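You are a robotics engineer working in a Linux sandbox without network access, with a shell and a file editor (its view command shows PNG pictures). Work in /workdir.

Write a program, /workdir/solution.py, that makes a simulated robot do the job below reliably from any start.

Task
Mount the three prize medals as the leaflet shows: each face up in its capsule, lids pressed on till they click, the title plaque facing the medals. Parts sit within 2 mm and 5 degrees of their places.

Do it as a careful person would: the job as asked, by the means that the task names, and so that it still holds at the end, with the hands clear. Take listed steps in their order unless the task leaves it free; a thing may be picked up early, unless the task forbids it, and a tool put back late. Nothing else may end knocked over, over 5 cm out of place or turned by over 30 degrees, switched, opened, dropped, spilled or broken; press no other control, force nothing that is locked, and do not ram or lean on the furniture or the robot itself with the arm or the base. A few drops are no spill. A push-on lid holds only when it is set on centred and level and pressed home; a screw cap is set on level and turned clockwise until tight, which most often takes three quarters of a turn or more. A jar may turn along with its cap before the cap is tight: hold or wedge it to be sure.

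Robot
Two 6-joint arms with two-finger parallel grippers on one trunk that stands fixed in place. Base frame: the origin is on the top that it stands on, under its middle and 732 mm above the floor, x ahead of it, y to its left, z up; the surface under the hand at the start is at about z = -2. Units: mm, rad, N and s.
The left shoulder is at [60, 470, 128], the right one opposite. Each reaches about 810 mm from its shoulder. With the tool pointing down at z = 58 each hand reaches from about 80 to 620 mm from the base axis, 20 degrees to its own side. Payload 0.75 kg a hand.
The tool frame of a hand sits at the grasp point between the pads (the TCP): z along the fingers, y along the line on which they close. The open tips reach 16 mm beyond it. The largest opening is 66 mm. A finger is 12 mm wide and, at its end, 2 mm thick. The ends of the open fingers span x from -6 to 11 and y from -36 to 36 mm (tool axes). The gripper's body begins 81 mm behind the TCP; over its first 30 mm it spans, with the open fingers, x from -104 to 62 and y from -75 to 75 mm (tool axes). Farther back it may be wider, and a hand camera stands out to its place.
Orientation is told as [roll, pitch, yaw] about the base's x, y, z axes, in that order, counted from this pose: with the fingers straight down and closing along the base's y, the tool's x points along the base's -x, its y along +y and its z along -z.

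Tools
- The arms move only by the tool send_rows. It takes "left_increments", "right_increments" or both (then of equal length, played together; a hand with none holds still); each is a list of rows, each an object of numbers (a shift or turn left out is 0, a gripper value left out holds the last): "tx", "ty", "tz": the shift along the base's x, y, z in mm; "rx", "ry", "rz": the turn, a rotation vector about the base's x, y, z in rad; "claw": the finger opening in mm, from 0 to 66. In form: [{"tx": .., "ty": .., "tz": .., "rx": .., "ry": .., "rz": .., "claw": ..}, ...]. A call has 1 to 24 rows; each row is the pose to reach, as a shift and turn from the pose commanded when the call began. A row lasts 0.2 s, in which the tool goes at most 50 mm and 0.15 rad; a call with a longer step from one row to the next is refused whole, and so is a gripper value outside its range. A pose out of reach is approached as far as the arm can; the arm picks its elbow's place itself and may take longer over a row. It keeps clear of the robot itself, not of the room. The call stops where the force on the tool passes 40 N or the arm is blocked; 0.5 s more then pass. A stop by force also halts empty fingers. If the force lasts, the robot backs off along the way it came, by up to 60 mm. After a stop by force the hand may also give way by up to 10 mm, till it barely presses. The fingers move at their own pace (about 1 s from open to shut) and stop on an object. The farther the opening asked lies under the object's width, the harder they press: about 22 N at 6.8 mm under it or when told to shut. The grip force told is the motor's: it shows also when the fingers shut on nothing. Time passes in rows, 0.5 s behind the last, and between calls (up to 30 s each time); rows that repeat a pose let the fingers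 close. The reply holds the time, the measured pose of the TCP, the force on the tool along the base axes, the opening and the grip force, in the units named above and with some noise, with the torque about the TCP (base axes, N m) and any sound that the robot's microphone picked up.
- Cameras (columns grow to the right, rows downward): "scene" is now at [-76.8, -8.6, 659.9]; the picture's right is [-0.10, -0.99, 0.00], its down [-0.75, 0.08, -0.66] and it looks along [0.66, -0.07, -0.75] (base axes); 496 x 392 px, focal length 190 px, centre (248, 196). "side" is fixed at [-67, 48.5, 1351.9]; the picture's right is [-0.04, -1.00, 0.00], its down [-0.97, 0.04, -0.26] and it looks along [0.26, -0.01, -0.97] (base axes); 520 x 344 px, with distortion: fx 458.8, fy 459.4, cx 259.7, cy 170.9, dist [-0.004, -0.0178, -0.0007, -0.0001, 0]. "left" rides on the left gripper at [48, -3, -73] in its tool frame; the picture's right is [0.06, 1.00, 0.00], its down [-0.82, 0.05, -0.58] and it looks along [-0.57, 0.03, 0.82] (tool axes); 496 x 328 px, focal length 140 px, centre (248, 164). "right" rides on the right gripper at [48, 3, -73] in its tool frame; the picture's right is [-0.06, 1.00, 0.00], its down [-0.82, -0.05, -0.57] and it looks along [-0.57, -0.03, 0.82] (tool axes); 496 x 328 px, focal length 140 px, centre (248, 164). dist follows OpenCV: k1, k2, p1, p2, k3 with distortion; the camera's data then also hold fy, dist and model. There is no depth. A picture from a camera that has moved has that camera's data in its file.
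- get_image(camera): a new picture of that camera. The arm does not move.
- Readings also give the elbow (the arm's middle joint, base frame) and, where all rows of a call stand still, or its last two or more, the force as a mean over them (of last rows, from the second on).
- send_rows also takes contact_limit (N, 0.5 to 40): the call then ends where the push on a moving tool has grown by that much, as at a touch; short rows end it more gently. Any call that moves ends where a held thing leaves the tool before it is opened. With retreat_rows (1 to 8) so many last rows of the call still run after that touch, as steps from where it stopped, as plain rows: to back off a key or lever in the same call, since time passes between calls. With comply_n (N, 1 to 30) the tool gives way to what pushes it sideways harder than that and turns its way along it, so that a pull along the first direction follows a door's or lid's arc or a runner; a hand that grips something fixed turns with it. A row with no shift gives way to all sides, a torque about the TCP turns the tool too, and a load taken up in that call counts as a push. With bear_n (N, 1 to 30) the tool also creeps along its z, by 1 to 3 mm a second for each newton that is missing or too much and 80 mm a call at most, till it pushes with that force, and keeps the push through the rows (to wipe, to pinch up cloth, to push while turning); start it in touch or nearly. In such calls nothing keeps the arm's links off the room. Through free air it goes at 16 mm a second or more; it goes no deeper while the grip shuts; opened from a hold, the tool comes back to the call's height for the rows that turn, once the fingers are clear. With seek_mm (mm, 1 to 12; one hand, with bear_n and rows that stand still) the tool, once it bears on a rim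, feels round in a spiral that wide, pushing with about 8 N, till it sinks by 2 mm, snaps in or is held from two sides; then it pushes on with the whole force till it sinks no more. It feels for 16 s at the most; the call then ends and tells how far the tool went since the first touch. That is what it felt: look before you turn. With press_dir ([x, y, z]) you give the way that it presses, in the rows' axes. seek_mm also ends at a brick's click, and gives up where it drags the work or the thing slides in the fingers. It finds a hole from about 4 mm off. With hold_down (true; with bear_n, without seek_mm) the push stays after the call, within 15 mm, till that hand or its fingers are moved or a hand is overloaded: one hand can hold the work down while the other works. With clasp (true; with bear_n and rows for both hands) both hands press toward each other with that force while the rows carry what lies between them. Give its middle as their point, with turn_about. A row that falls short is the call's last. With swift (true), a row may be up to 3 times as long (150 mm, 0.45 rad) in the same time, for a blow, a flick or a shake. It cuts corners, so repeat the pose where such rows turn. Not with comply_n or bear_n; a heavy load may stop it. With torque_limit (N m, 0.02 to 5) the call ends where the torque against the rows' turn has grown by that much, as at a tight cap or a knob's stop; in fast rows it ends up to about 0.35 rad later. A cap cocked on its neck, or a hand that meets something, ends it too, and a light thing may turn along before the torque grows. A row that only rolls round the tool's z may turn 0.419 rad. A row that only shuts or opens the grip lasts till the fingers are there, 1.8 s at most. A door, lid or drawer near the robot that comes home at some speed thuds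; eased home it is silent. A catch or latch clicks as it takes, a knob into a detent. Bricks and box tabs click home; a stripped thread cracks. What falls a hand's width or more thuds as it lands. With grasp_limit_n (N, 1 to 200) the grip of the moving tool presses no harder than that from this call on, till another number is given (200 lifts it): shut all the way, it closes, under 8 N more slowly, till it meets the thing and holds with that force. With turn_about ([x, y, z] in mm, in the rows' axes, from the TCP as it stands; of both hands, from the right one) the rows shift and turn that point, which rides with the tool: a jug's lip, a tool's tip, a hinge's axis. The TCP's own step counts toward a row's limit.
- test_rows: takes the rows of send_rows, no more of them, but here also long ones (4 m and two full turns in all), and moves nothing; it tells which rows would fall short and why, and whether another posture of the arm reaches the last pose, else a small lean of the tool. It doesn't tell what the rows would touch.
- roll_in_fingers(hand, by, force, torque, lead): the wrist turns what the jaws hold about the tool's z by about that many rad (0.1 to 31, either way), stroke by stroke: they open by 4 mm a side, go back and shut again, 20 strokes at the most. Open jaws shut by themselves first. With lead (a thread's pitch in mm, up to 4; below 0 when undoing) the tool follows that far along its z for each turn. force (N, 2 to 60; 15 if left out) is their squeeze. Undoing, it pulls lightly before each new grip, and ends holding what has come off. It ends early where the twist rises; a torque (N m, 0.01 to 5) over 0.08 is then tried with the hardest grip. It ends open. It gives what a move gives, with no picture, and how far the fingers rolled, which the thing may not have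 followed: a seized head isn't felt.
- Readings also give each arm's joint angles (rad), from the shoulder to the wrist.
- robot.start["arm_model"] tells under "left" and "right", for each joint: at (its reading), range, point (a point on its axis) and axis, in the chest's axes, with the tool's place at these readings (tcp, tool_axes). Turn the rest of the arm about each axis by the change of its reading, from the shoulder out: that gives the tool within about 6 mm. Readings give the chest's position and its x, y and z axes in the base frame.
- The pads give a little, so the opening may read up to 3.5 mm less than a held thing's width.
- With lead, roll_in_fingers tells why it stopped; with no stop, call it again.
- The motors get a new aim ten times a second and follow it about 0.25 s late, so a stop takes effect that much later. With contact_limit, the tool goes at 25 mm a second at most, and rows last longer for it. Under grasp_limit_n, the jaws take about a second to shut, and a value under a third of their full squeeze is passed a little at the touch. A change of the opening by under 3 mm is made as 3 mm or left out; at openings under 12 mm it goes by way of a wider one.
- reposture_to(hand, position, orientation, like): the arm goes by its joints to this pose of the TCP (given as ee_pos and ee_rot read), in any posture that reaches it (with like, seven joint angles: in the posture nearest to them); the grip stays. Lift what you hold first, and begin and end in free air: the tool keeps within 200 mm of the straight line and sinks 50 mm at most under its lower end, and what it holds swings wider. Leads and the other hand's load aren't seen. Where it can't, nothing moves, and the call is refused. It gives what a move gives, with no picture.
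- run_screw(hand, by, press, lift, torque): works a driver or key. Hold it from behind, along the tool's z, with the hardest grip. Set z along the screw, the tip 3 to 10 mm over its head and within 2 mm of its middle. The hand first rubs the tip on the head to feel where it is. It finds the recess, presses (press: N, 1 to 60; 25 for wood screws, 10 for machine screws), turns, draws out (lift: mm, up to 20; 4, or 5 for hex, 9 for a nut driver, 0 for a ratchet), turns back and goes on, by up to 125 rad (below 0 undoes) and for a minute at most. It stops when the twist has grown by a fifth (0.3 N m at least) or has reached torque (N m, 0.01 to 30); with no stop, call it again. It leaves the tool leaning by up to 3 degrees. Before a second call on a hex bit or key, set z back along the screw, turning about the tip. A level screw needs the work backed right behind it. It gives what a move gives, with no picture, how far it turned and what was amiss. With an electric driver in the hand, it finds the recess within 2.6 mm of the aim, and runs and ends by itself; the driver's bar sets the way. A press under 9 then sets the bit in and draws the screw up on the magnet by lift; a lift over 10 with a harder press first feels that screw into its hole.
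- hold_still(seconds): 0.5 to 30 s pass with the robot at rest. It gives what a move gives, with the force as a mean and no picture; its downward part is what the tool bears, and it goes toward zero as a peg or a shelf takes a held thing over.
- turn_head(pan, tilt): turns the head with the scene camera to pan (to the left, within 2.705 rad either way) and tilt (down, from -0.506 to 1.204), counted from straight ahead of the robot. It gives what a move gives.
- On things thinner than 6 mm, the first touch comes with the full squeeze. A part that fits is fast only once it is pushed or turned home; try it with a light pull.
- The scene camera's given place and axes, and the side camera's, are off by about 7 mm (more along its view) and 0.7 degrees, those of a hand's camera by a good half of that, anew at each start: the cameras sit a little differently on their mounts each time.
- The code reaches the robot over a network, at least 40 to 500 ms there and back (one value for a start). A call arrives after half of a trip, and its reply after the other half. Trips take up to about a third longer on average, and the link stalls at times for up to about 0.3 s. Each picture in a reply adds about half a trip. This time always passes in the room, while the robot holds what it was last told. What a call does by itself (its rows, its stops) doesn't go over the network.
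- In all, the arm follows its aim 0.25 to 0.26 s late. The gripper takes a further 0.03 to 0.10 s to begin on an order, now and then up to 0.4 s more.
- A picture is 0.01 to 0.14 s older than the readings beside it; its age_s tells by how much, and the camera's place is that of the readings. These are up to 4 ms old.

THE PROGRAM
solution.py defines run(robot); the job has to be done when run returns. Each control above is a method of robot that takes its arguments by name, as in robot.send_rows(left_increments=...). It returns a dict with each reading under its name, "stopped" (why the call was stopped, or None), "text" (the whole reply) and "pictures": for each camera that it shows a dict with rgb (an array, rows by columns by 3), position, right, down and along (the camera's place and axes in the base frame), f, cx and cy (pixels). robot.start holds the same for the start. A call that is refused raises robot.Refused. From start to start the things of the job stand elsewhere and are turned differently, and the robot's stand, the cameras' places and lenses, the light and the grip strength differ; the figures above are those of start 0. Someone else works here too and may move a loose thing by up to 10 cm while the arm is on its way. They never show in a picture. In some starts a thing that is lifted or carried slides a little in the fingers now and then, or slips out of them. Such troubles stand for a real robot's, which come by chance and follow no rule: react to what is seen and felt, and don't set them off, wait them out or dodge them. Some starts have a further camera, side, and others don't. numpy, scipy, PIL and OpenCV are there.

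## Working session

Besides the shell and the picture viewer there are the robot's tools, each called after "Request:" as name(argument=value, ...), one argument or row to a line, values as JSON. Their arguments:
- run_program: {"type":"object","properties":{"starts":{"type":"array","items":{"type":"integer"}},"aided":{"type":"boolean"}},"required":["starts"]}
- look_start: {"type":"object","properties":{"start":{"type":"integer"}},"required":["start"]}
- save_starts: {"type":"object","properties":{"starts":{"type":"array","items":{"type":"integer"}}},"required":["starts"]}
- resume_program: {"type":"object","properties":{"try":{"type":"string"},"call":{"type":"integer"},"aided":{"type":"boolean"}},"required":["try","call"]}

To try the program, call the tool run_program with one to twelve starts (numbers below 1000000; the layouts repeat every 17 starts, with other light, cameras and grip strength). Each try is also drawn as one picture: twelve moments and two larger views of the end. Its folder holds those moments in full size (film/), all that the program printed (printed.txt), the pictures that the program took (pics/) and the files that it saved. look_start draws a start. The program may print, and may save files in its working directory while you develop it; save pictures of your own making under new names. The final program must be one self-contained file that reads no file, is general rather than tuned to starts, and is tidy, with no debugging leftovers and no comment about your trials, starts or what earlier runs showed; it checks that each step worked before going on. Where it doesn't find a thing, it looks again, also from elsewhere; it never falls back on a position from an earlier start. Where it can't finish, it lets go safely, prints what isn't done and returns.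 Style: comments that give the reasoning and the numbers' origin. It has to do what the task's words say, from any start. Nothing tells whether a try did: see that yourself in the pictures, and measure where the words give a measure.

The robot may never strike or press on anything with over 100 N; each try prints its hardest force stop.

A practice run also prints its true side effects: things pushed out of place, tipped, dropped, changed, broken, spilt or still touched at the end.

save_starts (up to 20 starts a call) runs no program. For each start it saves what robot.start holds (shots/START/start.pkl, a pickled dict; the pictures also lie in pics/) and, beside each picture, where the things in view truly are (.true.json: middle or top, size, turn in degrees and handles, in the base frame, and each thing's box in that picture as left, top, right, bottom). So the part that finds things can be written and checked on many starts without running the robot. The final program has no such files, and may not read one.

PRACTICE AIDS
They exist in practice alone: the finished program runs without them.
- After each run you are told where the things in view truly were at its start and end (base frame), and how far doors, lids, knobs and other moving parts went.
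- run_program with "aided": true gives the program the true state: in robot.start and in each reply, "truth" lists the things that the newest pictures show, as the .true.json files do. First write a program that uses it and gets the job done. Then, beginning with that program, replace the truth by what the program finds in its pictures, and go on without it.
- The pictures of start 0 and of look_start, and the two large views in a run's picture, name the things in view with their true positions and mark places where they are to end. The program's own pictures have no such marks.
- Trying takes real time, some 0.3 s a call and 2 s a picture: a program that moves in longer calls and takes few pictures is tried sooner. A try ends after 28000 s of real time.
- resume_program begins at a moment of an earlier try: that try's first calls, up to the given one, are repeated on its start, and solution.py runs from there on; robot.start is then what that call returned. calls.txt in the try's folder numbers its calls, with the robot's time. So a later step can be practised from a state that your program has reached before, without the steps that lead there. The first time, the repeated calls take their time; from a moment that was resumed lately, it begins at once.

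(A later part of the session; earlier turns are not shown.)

```bash
cd /workdir && cat p4_job.py
```

```text
class Job:
    """The leaflet's steps: cups into the sockets, medals into the cups, lids on, plaque into the slot."""

    # How far the fingertips reach down a part's side. On a medal they must leave
    # enough of its 5 mm free for it to enter the cup before they meet the rim.
    OVERLAP = {"cup": 7.0, "lid": 5.0, "medal": 3.2, "capsule": 6.5, "plaque": 12.0}
    # As a part enters its seat: by how many mm one edge leads the middle, and keeps off the wall.
    SLANT = {"cup": 2.5, "lid": 2.5, "medal": 2.5, "capsule": 2.8, "plaque": 5.0}
    CLEAR = {"cup": 1.3, "lid": -1.3, "medal": 1.2, "capsule": 1.3, "plaque": 4.0}
    FLIP_LEANS = (0.6, -0.45)  # rad, either way: the gripper's body stays 30 mm over the tips
    GRIP = 12  # N: gentle on the thin capsules; the metal parts get the full squeeze
    TRAVEL_Z = 72.0  # empty fingertips clear the stand's load (48 mm) here
    # What stands round the board, kept clear of with a margin: x and y range, height.
    NEIGHBOURS = (((210, 500, 223, 465), 70), ((300, 500, 223, 465), 115), ((210, 500, -445, -285), 120),
                  ((-50, 130, 490, 700), 160), ((-50, 130, -700, -490), 160))
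    # Parts in plain view score 0.25 to 0.38. Chance matches stay under 0.26 in a few views and
    # under 0.18 in many. When nothing better turns up, a weaker match is worth a close look.
    STRONG, FAIR, WEAK = 0.26, 0.18, 0.11

    def __init__(self, robot):
        self.robot = robot
        self.arms = [Arm(robot, "left"), Arm(robot, "right")]
        self.parts = [Medal(size) if kind == "medal" else Disc(kind, size)
                      for kind in ("cup", "medal", "lid", "capsule") for size in ("large", "small", "medium")]
        self.parts.append(Plaque())
        self.clicks = 0

    def of_kind(self, kind, part):
        return next(other for other in self.parts if (other.kind, other.size) == (kind, part.size))

    def known(self, *ignored):
        return [part for part in self.parts if part.pose is not None and part not in ignored]

    # ---- Seeing ----

    def look(self, arm):
        view = arm.picture()
        if arm.part:
            arm.part.pose = arm.tool(view.q) @ arm.held
        arm.locate(view, [part.hull(part.pose) for part in self.known()])
        return view

    def calibrate(self):
        """Find the stand, learn each arm's errors from views of it, and find the parts in the same views."""
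        for arm in self.arms:
            arm.sync(arm.rest)
            arm.parked = True
        for pan, slope in ((None, None), (0.0, 0.85), (0.2, 0.95), (-0.2, 0.75)):
            if pan is not None:
                self.robot.turn_head(pan=pan, tilt=slope)
            stand, share = find_stand(View(self.robot.get_image(camera="scene")["pictures"]["scene"]))
            note('stand', share)  #D
            if share > 0.5:
                break
        else:
            raise Trouble("the stand is not to be seen")
        survey = []
        for arm in self.arms:
            arm.base, views = inv(stand), []
            self.call(arm)
            for x, y, z, yaw in ((-45, 190, 170, 0), (30, 110, 90, -0.8), (40, 100, 80, 0.4),
                                 (55, 210, 170, 0), (150, 215, 170, 0)):
                arm.move(hand((x, arm.sign * y, z), arm.sign * yaw), claw=66)
                views.append(arm.picture())
            arm.learn(views)
            note(arm.side, arm.state[:6] * 57.3, arm.state[16:19], [v.info for v in views])  #D
            survey, stand = survey + views, inv(arm.frame(arm.state))
        for v in survey: keep('survey', v)  #D
        self.find(survey, [part for part in self.parts if part.kind != "capsule"], self.FAIR)

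    def poses(self, part):
        """How a part would lie at each place. Once carried, it may have fallen on a loose part or pushed that away."""
        def support(points, loose):
            tops = [np.where(other.distance(points - other.pose[:3, 3]) < 0, other.pose[2, 3] + other.height, TABLE_Z)
                    for other in self.known(part) if other.seated or loose]
            return np.max(tops + [ground(points)], 0)

        poses = [part.resting(lambda points: support(points, loose)) for loose in {False, part.handled}]
        return np.unique(np.vstack(poses), axis=0) if part.handled else poses[0]

    def vacant(self, part, places):
        """Whether the part could be at each place: beside the known things, or on a part but off its middle."""
        apart = [~inside(box, places) for box, _ in self.NEIGHBOURS]
        for other in self.known(part):
            upon = other.seated | (places[:, 2] > other.pose[2, 3] + 3)
            apart.append(np.where(upon, norm(places[:, :2] - other.pose[:2, 3], axis=1) > 5,
                                  other.distance(apply(inv(other.pose), places)) > 0.3 * part.width + 2))
        return np.all(apart, 0)

    def screened(self, view, part):
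        """The view without the rims that look like the part's own: the mounted ones, or all once it is lost."""
        view, lost = copy.deepcopy(view), part.handled and part.pose is None
        for other in self.known(part):
            if part.kind in ("cup", "lid") and other.kind in ("cup", "lid", "capsule") and (other.seated or lost):
                view.hide(view.project(other.hull(other.pose)), 1)
        return view

    def candidates(self, part, views):
        """The four best matches of a part as (value, part, fit). Places where it was sought in vain count less."""
        poses, views = self.poses(part), [self.screened(view, part) for view in views]
        scores = part.match(views, poses) * self.vacant(part, poses[:, :3, 3])
        for _ in range(4):
            guess = poses[scores.argmax()]
            near = sorted((view for view in views if view.sees(view.project(part.hull(guess))).mean() > 0.35),
                          key=lambda view: -part.worth(apply(inv(guess), view.camera[:3, 3])))[:3]
            if near:
                fit = part.fit(near, guess, (4, 4, *part.LOOSE), (3, 2, 2))
                if tilt(guess) == 0 and tilt(fit.pose) < 0.08 and abs(fit.x[2]) < 3:  # flat on what is under it
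                    fit.pose = level(np.r_[fit.pose[:2, 3], guess[2, 3]], heading(fit.pose))
                if fit.share > 0.4:  # a leaning part may lie too far from all tried poses to score well at one
                    score = (scores.max() + max(scores.max(), part.match(views, fit.pose[None])[0])) / 2
                    yield score + fit.strength - 0.03 * part.misses(guess), part, fit
            scores[norm(poses[:, :2, 3] - guess[:2, 3], axis=1) < 20] = 0

    def find(self, views, parts, least):
        """Give the missing parts their poses. Their rings are much alike, so the best matches choose first."""
        while parts:
            matches = [match for part in parts for match in self.candidates(part, views)]
            for value, part, fit in sorted(matches, key=lambda match: -match[0]):
                if part.pose is None and value > least and self.vacant(part, fit.pose[None, :3, 3])[0]:
                    part.pose = fit.pose
                    note('found', part.name, value, fit.share, *versus(self, part))  #D
            missing = [part for part in parts if part.pose is None]
            parts = missing if len(missing) < len(parts) else []

    def search(self, part):
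        """Look for a missing part from where the hand is, from above, then from lower down and farther out."""
        views, part.fell, part.face_down = [], False, None
        for spots in ((), ((-140, 130, 170), (-45, 190, 170), (55, 210, 170), (150, 215, 170)),
                      ((-90, 120, 120), (20, 80, 120), (110, 110, 120),
                       (150, 300, 130), (60, 350, 130), (-60, 310, 130))):
            for arm in sorted(self.arms, key=lambda arm: arm.parked)[:2 if spots else 1]:
                self.call(arm)
                arm.rise(self.TRAVEL_Z)
                for tool in [hand((x, arm.sign * y, z), 0) for x, y, z in spots] or [shifted(arm.tool(), 10 * UP)]:
                    if self.effort(arm, tool, 66, []) < 6 and arm.keeps_clear(tool):
                        arm.move(tool, claw=66)
                        views.append(self.look(arm))
                        keep('search', views[-1])  #D
                missing = [other for other in self.parts
                           if other is part or other.pose is None and not other.seated and other.kind != "capsule"]
                self.find(views, missing, self.FAIR if len(views) > 5 else self.STRONG)
                if part.pose is not None:
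                    return
        if part.handled and part.kind != "cup":  # in its own seat it hardly shows, so that is felt for once more
            part.pose, part.fell, part.handled = level(self.seat(part)[0]), True, False
            return
        self.find(views, [part], self.WEAK)
        if part.pose is None:
            raise Hopeless("it is not to be found")

    def measure(self, part, views, spread, reaches):
        """Refit a part at rest. One that lies flat has the height of what it lies on."""
        views = [self.screened(view, part) for view in views]
        fit = part.fit(views, part.pose, (spread, spread, *part.LOOSE), reaches)
        x, y, z = fit.pose[:3, 3]
        support = min((TABLE_Z, 0.0, PEG_Z, FLOOR_Z, FELT_Z), key=lambda height: abs(height - z))
        note('  free fit', fit.pose[:3, 3], tilt(fit.pose) * 57.3, fit.share)  #D
        if tilt(fit.pose) < 0.08 and abs(support - z) < 2.2:
            guess = level((x, y, support), heading(fit.pose))
            fit = part.fit(views, guess, (1.5, 1.5, 0.3, 0.003, 0.003, part.LOOSE[3]), (2, 2))
        note('  measure', fit.share, fit.hits, *versus(self, part, fit.pose), views[-1].info)  #D
        keep('measure', views[-1], rim(part, fit.pose, views[-1]), name=part.name, fit=fit.pose)  #D
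        if fit.share < 0.4:
            part.lose()
            raise Trouble("it is not where it was")
        part.pose = fit.pose

    def check_hold(self, arm):
        """The pads give, so a held part reads up to 3.5 mm narrower than it is."""
        if not arm.part.width - 3.6 < arm.width < arm.part.width + 1.5:
            raise Trouble("it is not in the fingers")

    def measure_held(self, arm):
        """Refit the part in the fingers."""
        self.check_hold(arm)
        part, view = arm.part, self.screened(self.look(arm), arm.part)
        pivot = UP * (part.height - self.OVERLAP[part.kind] / 2)
        placed = part.in_fingers(view, view.tool @ arm.held, arm.grip_yaw, pivot)
        before = arm.held  #D
        if placed is not None:
            arm.held = inv(view.tool) @ placed
        part.pose = view.tool @ arm.held
        note('  held', arm.held[:3, 3], 'd', gap(before, arm.held)[[0, 2, 4]] * (1, 1, 57.3), placed is not None, *versus(self, part), view.info)  #D
        keep('held', view, rim(part, part.pose, view))  #D

    # ---- Planning ----

    def relief(self, points, ignored, room=5):
        """The height of whatever lies under the points, with some room round the parts."""
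        heights = [np.where(inside(RACK, points), RACK_Z, ground(points))]
        heights += [np.where(inside(box, points), top, TABLE_Z) for box, top in self.NEIGHBOURS]
        # The leaflet leans back by 20 degrees. Its foot is 185 mm or more behind the stand, and behind the parts.
        foot = max([185] + [part.hull(part.pose)[:, 0].max() for part in self.known() if part.pose[1, 3] < 245])
        heights.append(np.where(abs(points[:, 1] + 30) < 255, (points[:, 0] - foot) / 0.364 + TABLE_Z, TABLE_Z))
        for part in self.known(*ignored):
            beside = part.distance(apply(inv(part.pose), np.c_[points[:, :2], np.full(len(points), part.pose[2, 3])]))
            beside -= part.height * np.sin(tilt(part.pose))
            heights.append(np.where(beside < room, part.hull(part.pose)[:, 2].max(), TABLE_Z))
        return np.max(heights, 0)

    def free(self, place, part):
        """Whether there is room for a part and the open fingers at a place."""
        around = np.mgrid[-60:61:4, -60:61:4, 0:1].reshape(3, -1).T
        return self.relief(place + around[part.distance(around) < 15], [part]).max() <= place[2]

    def effort(self, arm, tool, opening, ignored):
        """How awkward a pose of the hand is; 1 is as bad as one more handing over."""
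        try:
            q = arm.joints(tool)
        except Trouble:
            return np.inf
        fingers = [(x, side * (opening / 2 + y), z) for side in (1, -1) for x, y, z in
                   ((-1.5, 0, 15.5), (8, 0, 15.5), (-1.5, 2.3, 15.5), (8, 2.3, 15.5), (3, 4, 11), (-4, 6.5, 5),
                    (10, 6.5, 5), (-11, 2, -10), (14, 14, -10), (-15, 25, -40), (15, 25, -40),
                    (-20, 42, -60), (0, 42, -60), (20, 42, -60))]
        body = [(x, side * y, -75) for side in (1, -1) for x, y in
                ((-110, 28), (-70, 28), (68, 22), (28, 80), (0, 80), (-28, 80))]
        points = apply(tool, fingers + body)
        # The hand comes down some millimetres off its aim, so near misses count too, the nearer the more.
        scatter, weights = np.vstack([(0, 0, 0), ring(8) * 2, ring(8) * 4.5]), np.repeat((2, 0.4, 0.2), (1, 8, 8))
        heights = self.relief((points + scatter[:, None]).reshape(-1, 3), ignored, 0).reshape(len(scatter), -1)
        clashes = np.maximum((heights + 0.8 - points[:, 2]).max(1), 0)
        mast = max(45 - norm((points - arm.frame(arm.state)[:3, 3])[:, :2], axis=1).min(), 0)  # on the base's origin
        stretch = max(1.3 - q[2], 0) / 0.45  # with the elbow straighter than 0.85 rad the tool rests millimetres off
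        lock = max(0.45 - q[4], 0) / 0.2  # with the wrist straight, its two rolls have one axis
        return (np.minimum(clashes, 1) @ weights + clashes[0] / 2 + mast / 5 + stretch ** 2 + lock ** 2
                + (tilt(tool @ pose(DOWN)) / 0.6) ** 2 + (q[5] / 2.5) ** 2)

    def opening(self, arm, part, grasp):
        """The effort of a grasp and the fingers' opening for it: wide where there is room."""
        return min((self.effort(arm, part.pose @ grasp, opening, [part]) + extra, opening)
                   for opening, extra in ((np.clip(part.width + 14, 30, 66), 0), (part.width + 7, 0.6)))

    def grasp(self, part, yaw, lean):
        """The tool's pose in the part's frame. It leans about the middle of what the pads cover.

        A medal is so thin that this has to be near the tips' lower corner, or that would meet the board.
        """
        half, corner = self.OVERLAP[part.kind] / 2, np.clip(4.5 * lean, -2.7, 2.7) * (part.kind == "medal")
        return hand((0, 0, part.height - half), yaw, lean) @ pose(position=(-corner, 0, half))

    def seat(self, part):
        """Where a part belongs, and the height at which it enters there."""
        if part.kind == "plaque":
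            return np.r_[SLOT, FLOOR_Z], SLOT_Z
        if part.kind in ("cup", "capsule"):
            return np.r_[SOCKETS[part.size], FLOOR_Z], FELT_Z
< truncated lines 251-500 >
...iew, rim(part, part.pose, view))  #D
            if part.pose[2, 3] < expected:
                self.release(arm)
                part.pose, part.fell = level(seat, spin), True
                return
            arm.move(shifted(arm.tool(), 12 * UP), speed=8)
        raise Trouble("it does not go into its seat")

    def easiest(self, point, opening, yaw=None, twist=0.0):
        """The arm that gets its empty fingertips to a point most easily, and its tool's pose there."""
        options = []
        for arm, lean in itertools.product(self.arms, (0, 0.12, 0.25)):
            tool = hand(point, arm.bearing(point) + arm.sign * twist if yaw is None else yaw, lean)
            options.append((self.effort(arm, shifted(tool, 3 * UP), opening, self.parts) + arm.parked / 2, arm, tool))
        return min(options, key=lambda option: option[0])[1:]

    def bring(self, point, opening, yaw=None, twist=0.0, within=1.5):
        """Hold empty fingertips over a point. Returns the arm and the way left down."""
        arm, tool = self.easiest(point, opening, yaw, twist)
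        self.call(arm)
        far = norm(gap(arm.tool(), tool)[:2]) > 25
        if far:
            arm.rise(self.TRAVEL_Z)
        arm.move(*[shifted(tool, (self.TRAVEL_Z - point[2]) * UP)] * int(far), shifted(tool, 18 * UP), claw=opening)
        return arm, self.hover(arm, tool @ pose(position=TIPS), pose(position=TIPS), 8, (within, within, 9, 9))

    def feel(self, part):
        """Touch the middle of a part's seat from above. Returns the arm, and by how much the top is too high."""
        top = self.seat(part)[0] + (FOAM if part.kind == "cup" else part.height) * UP
        arm, left = self.bring(top, 14, 0.0 if part.kind == "plaque" else None)
        arm.sink(left + 5)
        self.look(arm)
        note('  touch', arm.tips_z() - top[2], 'F', arm.force, *versus(self, part))  #D
        return arm, arm.tips_z() - top[2]

    def coax(self, part):
        """Close the fingers just over the cup's rim, one way and across, so that what is caught on it drops home."""
        seat, mouth = self.seat(part)
        for twist in (np.pi / 2, 0):
            arm, left = self.bring(np.r_[seat[:2], mouth + 1.8], 66, twist=twist, within=1.0)
            arm.sink(left)
            arm.grip(part.width - 1, 5)
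            arm.send([arm.command], 66, grasp_limit_n=200)
            arm.rise(55)

    def astray(self, arm, lid):
        """Whether a lid shows so far off its cup's middle that coaxing fingers would land on it."""
        arm.move(shifted(arm.tool(), (self.TRAVEL_Z - arm.tips_z()) * UP), claw=66)
        for value, _, fit in self.candidates(lid, [self.look(arm)]):
            if value > self.FAIR and 33 - lid.radius < norm(gap(lid.pose, fit.pose)[:2]) < lid.radius:
                lid.pose, lid.fell = fit.pose, False
                return True
        return False

    def centre(self, plaque):
        """Push at the plaque from both ends, so that it drops in if one end rests on the slot's."""
        for side in (1, -1):
            # With the plaque home, the shut fingers' sloping backs touch it from 51 mm off the middle.
            arm, left = self.bring(np.array([SLOT[0], side * 85.0, 38.0]), 0, 0.0, within=2.5)
            arm.sink(left)
            arm.move(shifted(arm.tool(), (SLOT[0], side * 48.0, 38.0) - apply(arm.tool(), TIPS)), speed=4)
            arm.move(shifted(arm.tool(), (0, side * 12, 0)), speed=8)
            arm.rise(self.TRAVEL_Z)
            self.touched()
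            note('  centred', *versus(self, plaque))  #D

    def read_turn(self, medal, placed):
        """By how much a medal is turned, or None if no engraving shows.

        From straight above, the polished face mirrors the black hand and hides its engraving.
        """
        scores, centre = np.zeros(360), np.r_[placed[:2, 3], 50]
        spots = [(45, 20, -0.3), (45, 80, 0), (50, 0, 0), (40, 50, 0)]  # ahead, aside and lean
        tools = {arm: [level(centre, -arm.sign * yaw) @ hand((x, arm.sign * y, 0), 0, lean)
                       for yaw in (0, 1.3) for x, y, lean in spots] for arm in self.arms}
        efforts = {arm: [self.effort(arm, shifted(tool, -8 * UP), 66, []) for tool in tools[arm]] for arm in self.arms}
        for arm in sorted(self.arms, key=lambda arm: min(efforts[arm]) + arm.parked / 2):
            for tool, effort in zip(tools[arm], efforts[arm]):
                # A clear view scores 0.5 to 0.95 at the right turn and under 0.5 elsewhere, the plain back under 0.17.
                if scores.max() < 0.6 ** 3 and effort < 2.8 and arm.keeps_clear(tool):
                    self.call(arm)
                    arm.rise(centre[2])
                    arm.move(tool, claw=66)
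                    view = self.look(arm)
                    seen = placed if medal.seated else medal.fit([view], placed, (3, 3, *medal.LOOSE), (4, 2, 2)).pose
                    one = turn_scores(view, medal, seen)  #D
                    scores += np.maximum(turn_scores(view, medal, seen), 0) ** 3
                    note('  face', arm.side, [t is tool for t in tools[arm]].index(True), (one.argmax() + 180) % 360 - 180, float(one.max()), float(np.roll(one, -one.argmax())[6:-5].max()), *versus(self, medal, seen)); keep('face', view, name=medal.name, fit=seen)  #D
        return wrap(np.radians(scores.argmax())) if scores.max() > 0.38 ** 3 else None

    def lies_face_down(self, medal):
        """The pegs hold the medals face up. One that lies elsewhere may have turned over as it fell.

        If neither side can be read, it is left as it lay, after an even number of flips.
        """
        if not medal.handled and norm((medal.pose[:3, 3] - PEGS)[:, :2], axis=1).min() < PEG_RADIUS:
            return False
        return medal.flips < 4 and self.read_turn(medal, medal.pose) is None

    def straighten(self, capsule):
        """Grip, release and lid each turn a medal by some degrees. Turn its capsule back in the socket."""
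        for _ in range(12):
            angle = self.read_turn(self.of_kind("medal", capsule), level(capsule.pose[:3, 3] + FOAM * UP))
            if angle is None:
                raise Hopeless("no engraving shows, so its medal may be face down or askew")
            if abs(angle) < np.radians(2.5):  # half of what the task allows
                return
            top = capsule.pose[:3, 3] + (capsule.height - self.OVERLAP["lid"]) * UP
            arm, left = self.bring(top, 66, 0.0, within=0.9)
            arm.sink(left)
            arm.grip(0, 6)
            note('  turn', angle * 57.3, arm.width, arm.tips_z() - top[2], *versus(self, capsule))  #D
            arm.slide(np.zeros(3), np.clip(-angle, -0.6, 0.6))
            arm.grip(66)
            arm.rise(50, 8)
            self.touched()
            if not self.stands(capsule):
                capsule.pose = None
                raise Trouble("it has left its socket")
        raise Hopeless("its medal does not come straight")

    def stands(self, part):
        """Whether a cup or capsule stands level in its socket. Where the picture leaves a doubt, it is felt for.

        A cup that has turned over in a fall looks much the same, but its middle feels 5 mm too high.
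        """
        seat = self.seat(part)[0]
        arm = min(self.arms, key=lambda arm: arm.parked)
        arm.rise(self.TRAVEL_Z)
        if norm(arm.tool()[:2, 3] - seat[:2]) > 25 or arm.width < 60:
            arm, tool = self.easiest(np.r_[seat[:2], self.TRAVEL_Z], 66)
            self.call(arm)
            arm.move(tool, claw=66)
        view = self.look(arm)
        fit = part.fit([view], level(seat), (1.5, 1.5, *part.LOOSE), (4, 2, 2))
        note('  verify', fit.share, fit.x[:3], *versus(self, part, fit.pose), view.info)  #D
        keep('verify', view, rim(part, fit.pose, view), name=part.name)  #D
        part.pose = part.fit([view], level(seat), (0.6, 0.6, 0.3, 0.002, 0.002, 0.001), (2, 2)).pose
        if fit.share > 0.5 and tilt(fit.pose) < 0.06 and norm(fit.x[:3]) < 2.2 and part.face_down is False:
            return True
        if fit.share < 0.35:
            return False
        arm, excess = self.feel(part)
        arm.rise(arm.tips_z() + 18, 10)
        part.face_down = bool(part.kind == "cup" and excess > 4 and fit.x[2] < 2.5)
        return abs(excess) < 1.7

    def touched(self):
        """Let both filters find stand and board anew."""
        for arm in self.arms:
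            arm.jolted = True

    def press(self, arm):
        """Press on the lid under the fingertips, harder and harder, till it clicks."""
        touch = arm.q
        for force in range(6, 40, 4):
            if self.clicked() or norm(arm.force) > 32:  # the robot itself stops at 40 N
                break
            arm.push(touch, force)
            note('  press', force, arm.force)  #D
        arm.push(touch, 0)
        self.touched()

    def clicked(self):
        return sum(arm.clicks for arm in self.arms) > self.clicks

    def sits(self, part):
        """Whether a part sits in its seat, a lid with its click.

        Seated it feels within 1 mm of its height, caught on the rim 3 mm too high, and an empty seat 5 mm too low.
        """
        if part.kind in ("cup", "capsule"):
            if not self.stands(part):
                part.pose, part.fell = part.pose if part.face_down else None, False
                return False
            if part.kind == "capsule":
                self.straighten(part)
            return True
        part.pose = level(self.seat(part)[0])
        for attempt in range(4):  # the outlines of the others merge with their seats', so they are felt for
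            if attempt:
                (self.centre if part.kind == "plaque" else self.coax)(part)
            arm, excess = self.feel(part)
            home = -3 < excess < 1.7
            if home and part.kind == "lid":
                self.press(arm)
            arm.rise(arm.tips_z() + 18, 10)
            if self.clicked() if part.kind == "lid" else home:
                return True
            if excess <= -3:
                part.pose = None
                return False
            if part.kind == "lid" and not home and self.astray(arm, part):
                return False
        if home and part.flips > 2:
            raise Hopeless("it does not click")
        if home:  # a lid that has turned over in a fall feels much the same, lying on the rim
            part.face_down, excess = True, self.seat(part)[1] - part.pose[2, 3]
        part.pose, part.fell = shifted(part.pose, excess * UP), False  # it is stuck there, and is taken up anew
        return False

    def recover(self):
        """Take command again after a stop. Returns the arm that still holds a part, if one does."""
        if any(arm.command is None for arm in self.arms):
            for arm in sorted(self.arms, key=lambda arm: arm.command is not None):
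                arm.regain()
        for arm in self.arms:
            if arm.part:
                part, arm.part.pose = arm.part, arm.tool() @ arm.held
                try:
                    self.check_hold(arm)
                    return arm
                except Trouble:
                    arm.part, part.fell = None, True
                    arm.rise(self.TRAVEL_Z)
                    arm.grip(66)
        return None

    def close_up(self, capsule):
        """Once its lid has clicked, the three parts are one."""
        for part in self.parts:
            if part.size == capsule.size:
                part.pose = None
        capsule.pose, capsule.fell = level(self.seat(capsule)[0]), True

    def mount(self, part):
        """Whatever goes wrong, the next round starts from where the part then is."""
        self.clicks = sum(arm.clicks for arm in self.arms)
        failed, refusals = [], 0
        for _ in range(30):
            try:
                arm = self.recover()
                if arm and refusals == 2:  # a fresh grasp may do better, or a lid's other side
                    refusals = 0
                    self.put_down(arm)
                    part.face_down = part.face_down or part.kind == "lid"
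                elif arm:
                    refusals += 1
                    (self.turn_over if part.face_down else self.insert)(arm)
                elif part.pose is None:
                    self.search(part)
                elif norm(part.pose[:2, 3] - self.seat(part)[0][:2]) < 12 and part.fell:
                    part.seated = self.sits(part)
                    if part.seated:
                        if part.kind == "lid":
                            self.close_up(self.of_kind("capsule", part))
                        return
                elif part.fell:
                    part.pose = None
                elif part.kind == "medal" and part.face_down is None:
                    part.face_down = self.lies_face_down(part)
                else:
                    arm, yaw, lean, direct = self.plan(part, failed)
                    failed.append((arm, part.pose @ self.grasp(part, yaw, lean)))
                    self.pick(arm, part, yaw, lean)
                    failed, refusals = [], 0
                    if not direct:
                        self.put_down(arm)
            except (Trouble, self.robot.Refused) as trouble:
                note('TROUBLE', part.name, repr(trouble))  #D
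                continue
        raise Hopeless("every try has failed")

    def let_go(self):
        """Empty the hands safely and take them clear."""
        for _ in range(3):
            try:
                arm = self.recover()
                if arm:
                    self.put_down(arm)
                for arm in self.arms:
                    arm.park()
                return
            except (Trouble, self.robot.Refused):
                continue

    def attempt(self, part):
        """Mount a part. If that fails, the rest of the job is still worth doing."""
        try:
            self.mount(part)
        except Hopeless as reason:
            note('HOPELESS', part.name, repr(reason))  #D
            print(f"{part.name}: {reason}")
            self.let_go()

    def mount_all(self):
        for index, part in enumerate(self.parts):
            if all(other.seated for other in self.parts[:index] if other.size == part.size):
                self.attempt(part)
        for part in self.parts:  # the later steps may have disturbed a capsule
            if part.kind == "capsule" and part.seated and not self.stands(part):
                part.pose, part.seated = None, False
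                self.attempt(part)


def run(robot):
    job = Job(robot)
    robot.job = job  #D
    try:
        job.calibrate()
        job.mount_all()
    except (Trouble, robot.Refused) as trouble:
        print("Stopped:", trouble)
    job.let_go()
    missing = [part.name for part in job.parts if not part.seated]
    print("Not done: " + ", ".join(missing) if missing else "All three medals and the plaque are mounted.")
```

```bash
cd /workdir && sed -n 248,505p p4_job.py
```

```text
            return np.r_[SLOT, FLOOR_Z], SLOT_Z
        if part.kind in ("cup", "capsule"):
            return np.r_[SOCKETS[part.size], FLOOR_Z], FELT_Z
        cup = self.of_kind("cup", part)
        return np.r_[cup.pose[:2, 3], FLOOR_Z + FOAM], FLOOR_Z + cup.height

    def entry(self, part, yaw, spin):
        """The part's pose as it meets its seat, and the way to slide it then.

        The parts have only 0.6 mm to spare all round, less than the arm's scatter. So
        the edge nearest the robot goes in first, well clear of the wall, and is slid
        to the wall before the rest follows. A lid's edge is outside its cup's wall.
        """
        seat, mouth = self.seat(part)
        ahead = turn((spin + yaw) * UP)[:, 0]
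        clear = ahead * self.CLEAR[part.kind]
        rotation = turn(np.cross(ahead, UP) * self.SLANT[part.kind] / part.radius) @ turn(spin * UP)
        return pose(rotation, np.r_[seat[:2], mouth + self.SLANT[part.kind]] + clear), -2 * clear

    def best_entry(self, arm, part, grasp, yaw):
        """The least effort of setting a part into its seat, with the yaw and spin for that entry.

        Medals and plaque keep their turn. The plaque may go in with either end first.
        """
        facing = arm.bearing(self.seat(part)[0]) - yaw
        ways = {"medal": [(yaw, 0.0)], "plaque": [(yaw, 0.0), (yaw + np.pi, 0.0)]}.get(
            part.kind, [(yaw, facing + spin) for spin in (0, -0.5, 0.5)])
        ignored = [other for other in self.parts if other.size == part.size]
        tools = [shifted(self.entry(part, *way)[0], -5 * UP) @ grasp for way in ways]
        return min((self.effort(arm, tool, part.width + 6, ignored), *way) for tool, way in zip(tools, ways))

    def best_sweep(self, arm, part):
        """The least effort of drawing a disc over the board's near edge, with the tool's first and last pose."""
        options = [(np.inf, None, None)]
        # With the tips this high and the disc leaning by 60 degrees, it reaches half way down the board's side.
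        height = 0.87 * part.radius + 0.5 * part.height - 0.7 * self.OVERLAP[part.kind] + TABLE_Z / 2
        for y in range(-270, 271, 20):
            places = [np.array([BOARD[0] + x, y, 0]) for x in (-part.radius - 5, part.radius + 15)]
            if all(self.free(place, part) for place in places):
                tools = [hand(place + height * UP, 0, self.FLIP_LEANS[1]) for place in places]
                effort = max(self.effort(arm, tool, part.width + 6, [part]) for tool in tools)
                options.append((effort + abs(y) / 200, *tools))
        return min(options, key=lambda option: option[0])

    def plan(self, part, failed):
        """Choose arm, yaw and lean of the grasp, unlike the failed ones, and whether it goes straight to the seat."""
        options = []
        detour = 7.0 if part.face_down else {"medal": 4.0, "plaque": np.inf}.get(part.kind, 1.0)
        if tilt(part.pose) < 0.05 and norm(part.pose[:2, 3] - (-128, 0)) < 110:
            detour += 3  # it lies where both arms reach it already
        leans = (-0.25, 0.0, 0.12, 0.25, 0.37)
        if part.face_down or tilt(part.pose) > 0.2 or part.pose[0, 3] > 142:  # there leaflet and machines are near
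            leans += (-0.5, 0.5, 0.6, 0.8, 1.0, 1.15)
        for arm in self.arms:
            bearing = arm.bearing(part.pose[:3, 3]) - heading(part.pose)
            yaws = bearing + np.arange(-7, 8) * 0.25 if isinstance(part, Disc) else [-arm.sign * np.pi / 2]
            for lean in leans:
                onward = None
                if part.face_down:
                    onward = self.best_sweep(arm, part)[0] if lean == self.FLIP_LEANS[0] else np.inf
                for yaw in yaws:
                    grasp = self.grasp(part, yaw, lean)
                    cost = self.opening(arm, part, grasp)[0]
                    if cost == np.inf:
                        continue
                    cost += sum(other is arm and norm(gap(tool, part.pose @ grasp)[3:]) < 0.3 for other, tool in failed)
                    if onward is None or part.kind == "medal" and not part.face_down:
                        onward = self.best_entry(arm, part, grasp, yaw)[0]
                    options += [(cost + onward + (lean / 0.45) ** 2, arm, yaw, lean, True),
                                (cost + detour + 0.2 + (lean / 0.9) ** 2, arm, yaw, lean, False)]
        for cost, arm, yaw, lean, direct in sorted(options, key=lambda option: option[0]):
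            if cost < 25 and arm.keeps_clear(part.pose @ self.grasp(part, yaw, lean)):
                note('PLAN', part.name, cost, arm.side, 'yaw', (yaw + heading(part.pose)) * 57.3, 'lean', lean, 'direct', direct)  #D
                return arm, yaw, lean, direct
        if part.misses(part.pose):
            raise Hopeless("neither hand can take it")
        part.lose()
        raise Trouble("where no hand gets to, it may be a chance match")

    # ---- Handling ----

    def call(self, arm):
        """Only one arm is over the board at a time."""
        for other in self.arms:
            if other is not arm:
                other.park()

    def pick(self, arm, part, yaw, lean):
        grasp, planned = self.grasp(part, yaw, lean), part.pose
        self.call(arm)
        arm.rise(self.TRAVEL_Z)
        target = part.pose @ grasp
        arm.move(shifted(target, (self.TRAVEL_Z - apply(target, TIPS)[2]) * UP), claw=66)
        first = self.look(arm)
        self.measure(part, [first], 4, (8, 4, 2, 2))
        over = self.OVERLAP[part.kind] + 4  # the tips are 4 mm over the part here
        arm.move(shifted(part.pose @ grasp, (over + 8) * UP), claw=self.opening(arm, part, grasp)[1], speed=22)
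        arm.trim[:] = 0
        arm.settle(shifted(part.pose @ grasp, over * UP), 8, 1.0)
        grazing = lean > 0.7  # the closest view tells most, unless the hand leans so far that it shows the part edge on
        self.measure(part, [first] * grazing + [self.look(arm)], 2, (6, 4, 2, 2))
        change = gap(planned, part.pose)
        if norm(change[:3]) > 12 or norm(change[3:]) > 0.25:
            raise Trouble("it lies otherwise than planned")
        depth = 0.6 if part.kind == "medal" else 1.2
        for attempt in range(8):
            arm.settle(part.pose @ grasp, over + 4, 0.6)
            view = self.screened(self.look(arm), part)
            fit = part.fit([view], part.pose, (1.5, 1.5, 0.3, 0.005, 0.005, part.LOOSE[3] / 3), (3, 2, 2))
            if not grazing:
                if fit.share < 0.4:
                    raise Trouble("it does not show between the fingers")
                part.pose = fit.pose
            error = apply(inv(part.pose) @ view.tool, TIPS) - apply(grasp, TIPS)
            note('  pre', fit.x[:3], fit.share, 'err', error, 'miss', arm.miss * 1e3, 'trim', arm.trim * 1e3)  #D
            keep('pre', view, rim(part, part.pose, view))  #D
            if error[2] > 1 and arm.force[2] > 6.5:  # friction alone reads up to 4 N after a descent
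                raise Trouble("a finger lands on something")
            slack = 1 + attempt / 6
            if abs(error[2]) < depth * slack and norm(error[:2]) < 1.5 * slack:
                break
        else:
            raise Trouble("the hand does not come to rest round it")
        arm.part, arm.held, arm.grip_yaw, part.handled = part, inv(grasp), yaw, True
        arm.grip(0, 200 if part.kind in ("medal", "plaque") else self.GRIP)
        note('  grip', arm.width, 'jump', gap(view.tool, arm.tool())[:3])  #D
        free = gap(arm.held, inv(arm.tool()) @ part.pose) * (1, 0, 1, 0, 1, 0)  # the pads set the other three
        arm.held = pose(turn(free[3:]) @ arm.held[:3, :3], arm.held[:3, 3] + free[:3])
        self.check_hold(arm)
        arm.move(shifted(arm.tool(), 25 * UP), speed=12)
        self.measure_held(arm)

    def carry(self, arm, target):
        """To 14 mm over the target, and no higher on the way than needed: a part that slips falls less far."""
        part, start = arm.part, arm.tool()
        hulls = [part.hull(tool @ arm.held) for tool in (start, target)]
        sweep = np.vstack([hulls[0] + (hulls[1] - hulls[0]) * share for share in np.linspace(0, 1, 60)])
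        height = self.relief(sweep, [part]).max() + 12
        lifts = [max(height - hull[:, 2].min(), least) for hull, least in zip(hulls, (0, 14))]
        arm.move(shifted(start, lifts[0] * UP), shifted(target, lifts[1] * UP), shifted(target, 14 * UP), speed=24)
        self.measure_held(arm)

    def release(self, arm):
        """Open with the weight off the tips and leave straight up. The plaque tips easily, so it gets more room."""
        arm.grip(np.clip(arm.part.width + 6, 20, 66), ease=0.5)
        arm.part = None
        self.touched()
        arm.move(shifted(arm.tool(), 14 * UP), speed=8)
        arm.move(shifted(arm.tool(), max(self.TRAVEL_Z - apply(arm.tool(), TIPS)[2], 15) * UP), claw=66)

    def put_down(self, arm):
        """Lay the part before the board, where both arms reach it. Metal shows only on the board, so it goes there."""
        part = arm.part
        other = self.arms[arm is self.arms[0]]
        axis = arm.held[:3, 2]
        lean = np.clip(np.arctan2(-axis[0], -axis[2]), -0.25, 0.45)
        options, metal = [], part.kind in ("medal", "plaque")
        places = [(-128, y, TABLE_Z) for y in range(-100, 101, 25)]
        places += [(x, y, 0) for x in range(-20, 131, 30) for y in range(-255, 256, 30) if metal]
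        for place in np.array(places):
            if not self.free(place, part):
                continue
            yaw = -arm.sign * np.pi / 2 if part.kind == "plaque" else arm.bearing(place)  # the text keeps its way
            tool = hand(place + UP * part.height, yaw, lean)
            onward = self.effort(other, hand(place + UP * part.height, other.bearing(place), 0.1), 66, [part])
            cost = self.effort(arm, tool, 66, [part]) + min(onward, 5) + abs(place[1]) / 1000
            options.append((cost + 10 * (metal and place[2] < 0), tool, place[2]))
        if not options:
            raise Trouble("there is no room to put it down")
        _, target, floor = min(options, key=lambda option: option[0])

        def clearance(tool):
            return part.hull(tool @ arm.held)[:, 2].min() - floor

        self.carry(arm, shifted(target, -clearance(target) * UP))
        arm.move(shifted(target, (4 - clearance(target)) * UP), speed=12)
        self.measure_held(arm)
        arm.sink(clearance(arm.tool()) + 1.5)
        placed = arm.tool() @ arm.held
        self.release(arm)
        part.pose = level(np.r_[placed[:2, 3], floor], heading(placed))
        self.measure(part, [self.look(arm)], 4, (8, 4, 2, 2))

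    def turn_over(self, arm):
        """Turn the held disc by 60 degrees with the wrist, and by the rest between the pads.

        For that it is drawn onto the board so low that its lower edge catches on the board's side.
        """
        part = arm.part
        effort, start, end = self.best_sweep(arm, part)
        if effort > 10:
            raise Trouble("there is no room to turn it over")
        self.carry(arm, start)
        arm.grip(0, 6)
        arm.move(start, speed=8)
        note('  flip', apply(arm.tool(), TIPS), arm.width, 'F', arm.force); keep('flip', self.look(arm)); note('  ', *versus(self, part))  #D
        arm.move(end, speed=5)
        note('  flip', apply(arm.tool(), TIPS), arm.width, 'F', arm.force); keep('flip', self.look(arm)); note('  ', *versus(self, part))  #D
        self.release(arm)
        part.pose, part.flips = None, part.flips + 1

    def hover(self, arm, goal, held, height, limits):
        """Bring a pose that rides on the hand to rest over the goal, so that sinking takes it there.

        limits are the errors in x, y, lean and yaw that will do. Returns the way left down.
        """
        arm.trim[:] = 0
        for attempt in range(9):
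            line = arm.sink_line(goal[:3, 3])
            arm.settle(shifted(goal, -height * line) @ inv(held), 8, max(0.8 / (attempt + 1), 0.25))
            view = self.look(arm)
            error = gap(goal, view.tool @ held)
            left = error[2]
            error[:3] += line * left
            if arm.part: keep('hover', view, rim(arm.part, view.tool @ held, view)); note('  hover', error[:2], left, error[3:] * 57.3, *versus(self, arm.part, view.tool @ held), view.info)  #D
            miss = norm(error[[0, 1, 3, 4, 5]] / np.repeat(limits, (1, 1, 2, 1)))
            if miss < 1 + attempt / 10 and abs(left - height) < 3:
                return left
        raise Trouble("the hand does not come to rest over the seat")

    def insert(self, arm):
        """Set the held part into its seat and let go of it."""
        part = arm.part
        seat, mouth = self.seat(part)
        # The plaque is measured beside the slot, which has its colour. Across the slot, no slant helps it.
        beside, limits = ((25, 0, 0), (0.4, 2.0, 0.04, 0.012)) if part.kind == "plaque" else (0, (0.8, 0.8, 0.06, 9))
        # What the pictures cannot tell is tried out: each new attempt aims a little to another side.
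        for aside, back in ((0, 0), (0.6, 0), (-0.6, 0), (0, -0.4), (0, 0.4), (1.2, 0), (-1.2, 0)):
            _, yaw, spin = self.best_entry(arm, part, inv(arm.held), arm.grip_yaw)
            self.carry(arm, shifted(self.entry(part, yaw, spin)[0], beside) @ inv(arm.held))
            if part.askew:
                raise Trouble("it has to be set down and taken anew")
            _, yaw, spin = self.best_entry(arm, part, inv(arm.held), arm.grip_yaw)  # now that it is measured anew
            goal, slide = self.entry(part, yaw, spin)
            arm.move(shifted(goal, 12 * UP) @ inv(arm.held), speed=15)
            aim = shifted(goal, aside * np.cross(UP, unit(slide)) + back * slide)
            left = self.hover(arm, aim, arm.held, 3, limits)
            if part.kind == "medal":  # it drops the last bit, for the tips must stay off the rim
                arm.sink(min(left + 4.5, arm.tips_z() - mouth - 0.4))
                arm.slide(slide)
                expected = mouth + 1.5
            else:
                arm.sink(left + self.SLANT[part.kind] + 0.5)
                note('  bite', (arm.tool() @ arm.held)[:3, 3] - goal[:3, 3], 'F', arm.force)  #D
                arm.slide(slide)
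                note('  slid', (arm.tool() @ arm.held)[:3, 3] - goal[:3, 3], 'of', slide, 'F', arm.force)  #D
                arm.sink(mouth - seat[2] + 4)
                # With one edge caught a disc gets half way. The plaque is safe once one end is in the slot.
                expected = seat[2] + (0.8 if part.kind == "plaque" else 0.35) * (mouth - seat[2])
            self.check_hold(arm)
            view = self.look(arm)
            part.pose = view.tool @ arm.held
            note('  sunk', part.pose[:3, 3] - seat, 'tips', arm.tips_z(), 'F', arm.force, *versus(self, part)); keep('sunk', view, rim(part, part.pose, view))  #D
            if part.pose[2, 3] < expected:
                self.release(arm)
                part.pose, part.fell = level(seat, spin), True
                return
            arm.move(shifted(arm.tool(), 12 * UP), speed=8)
```

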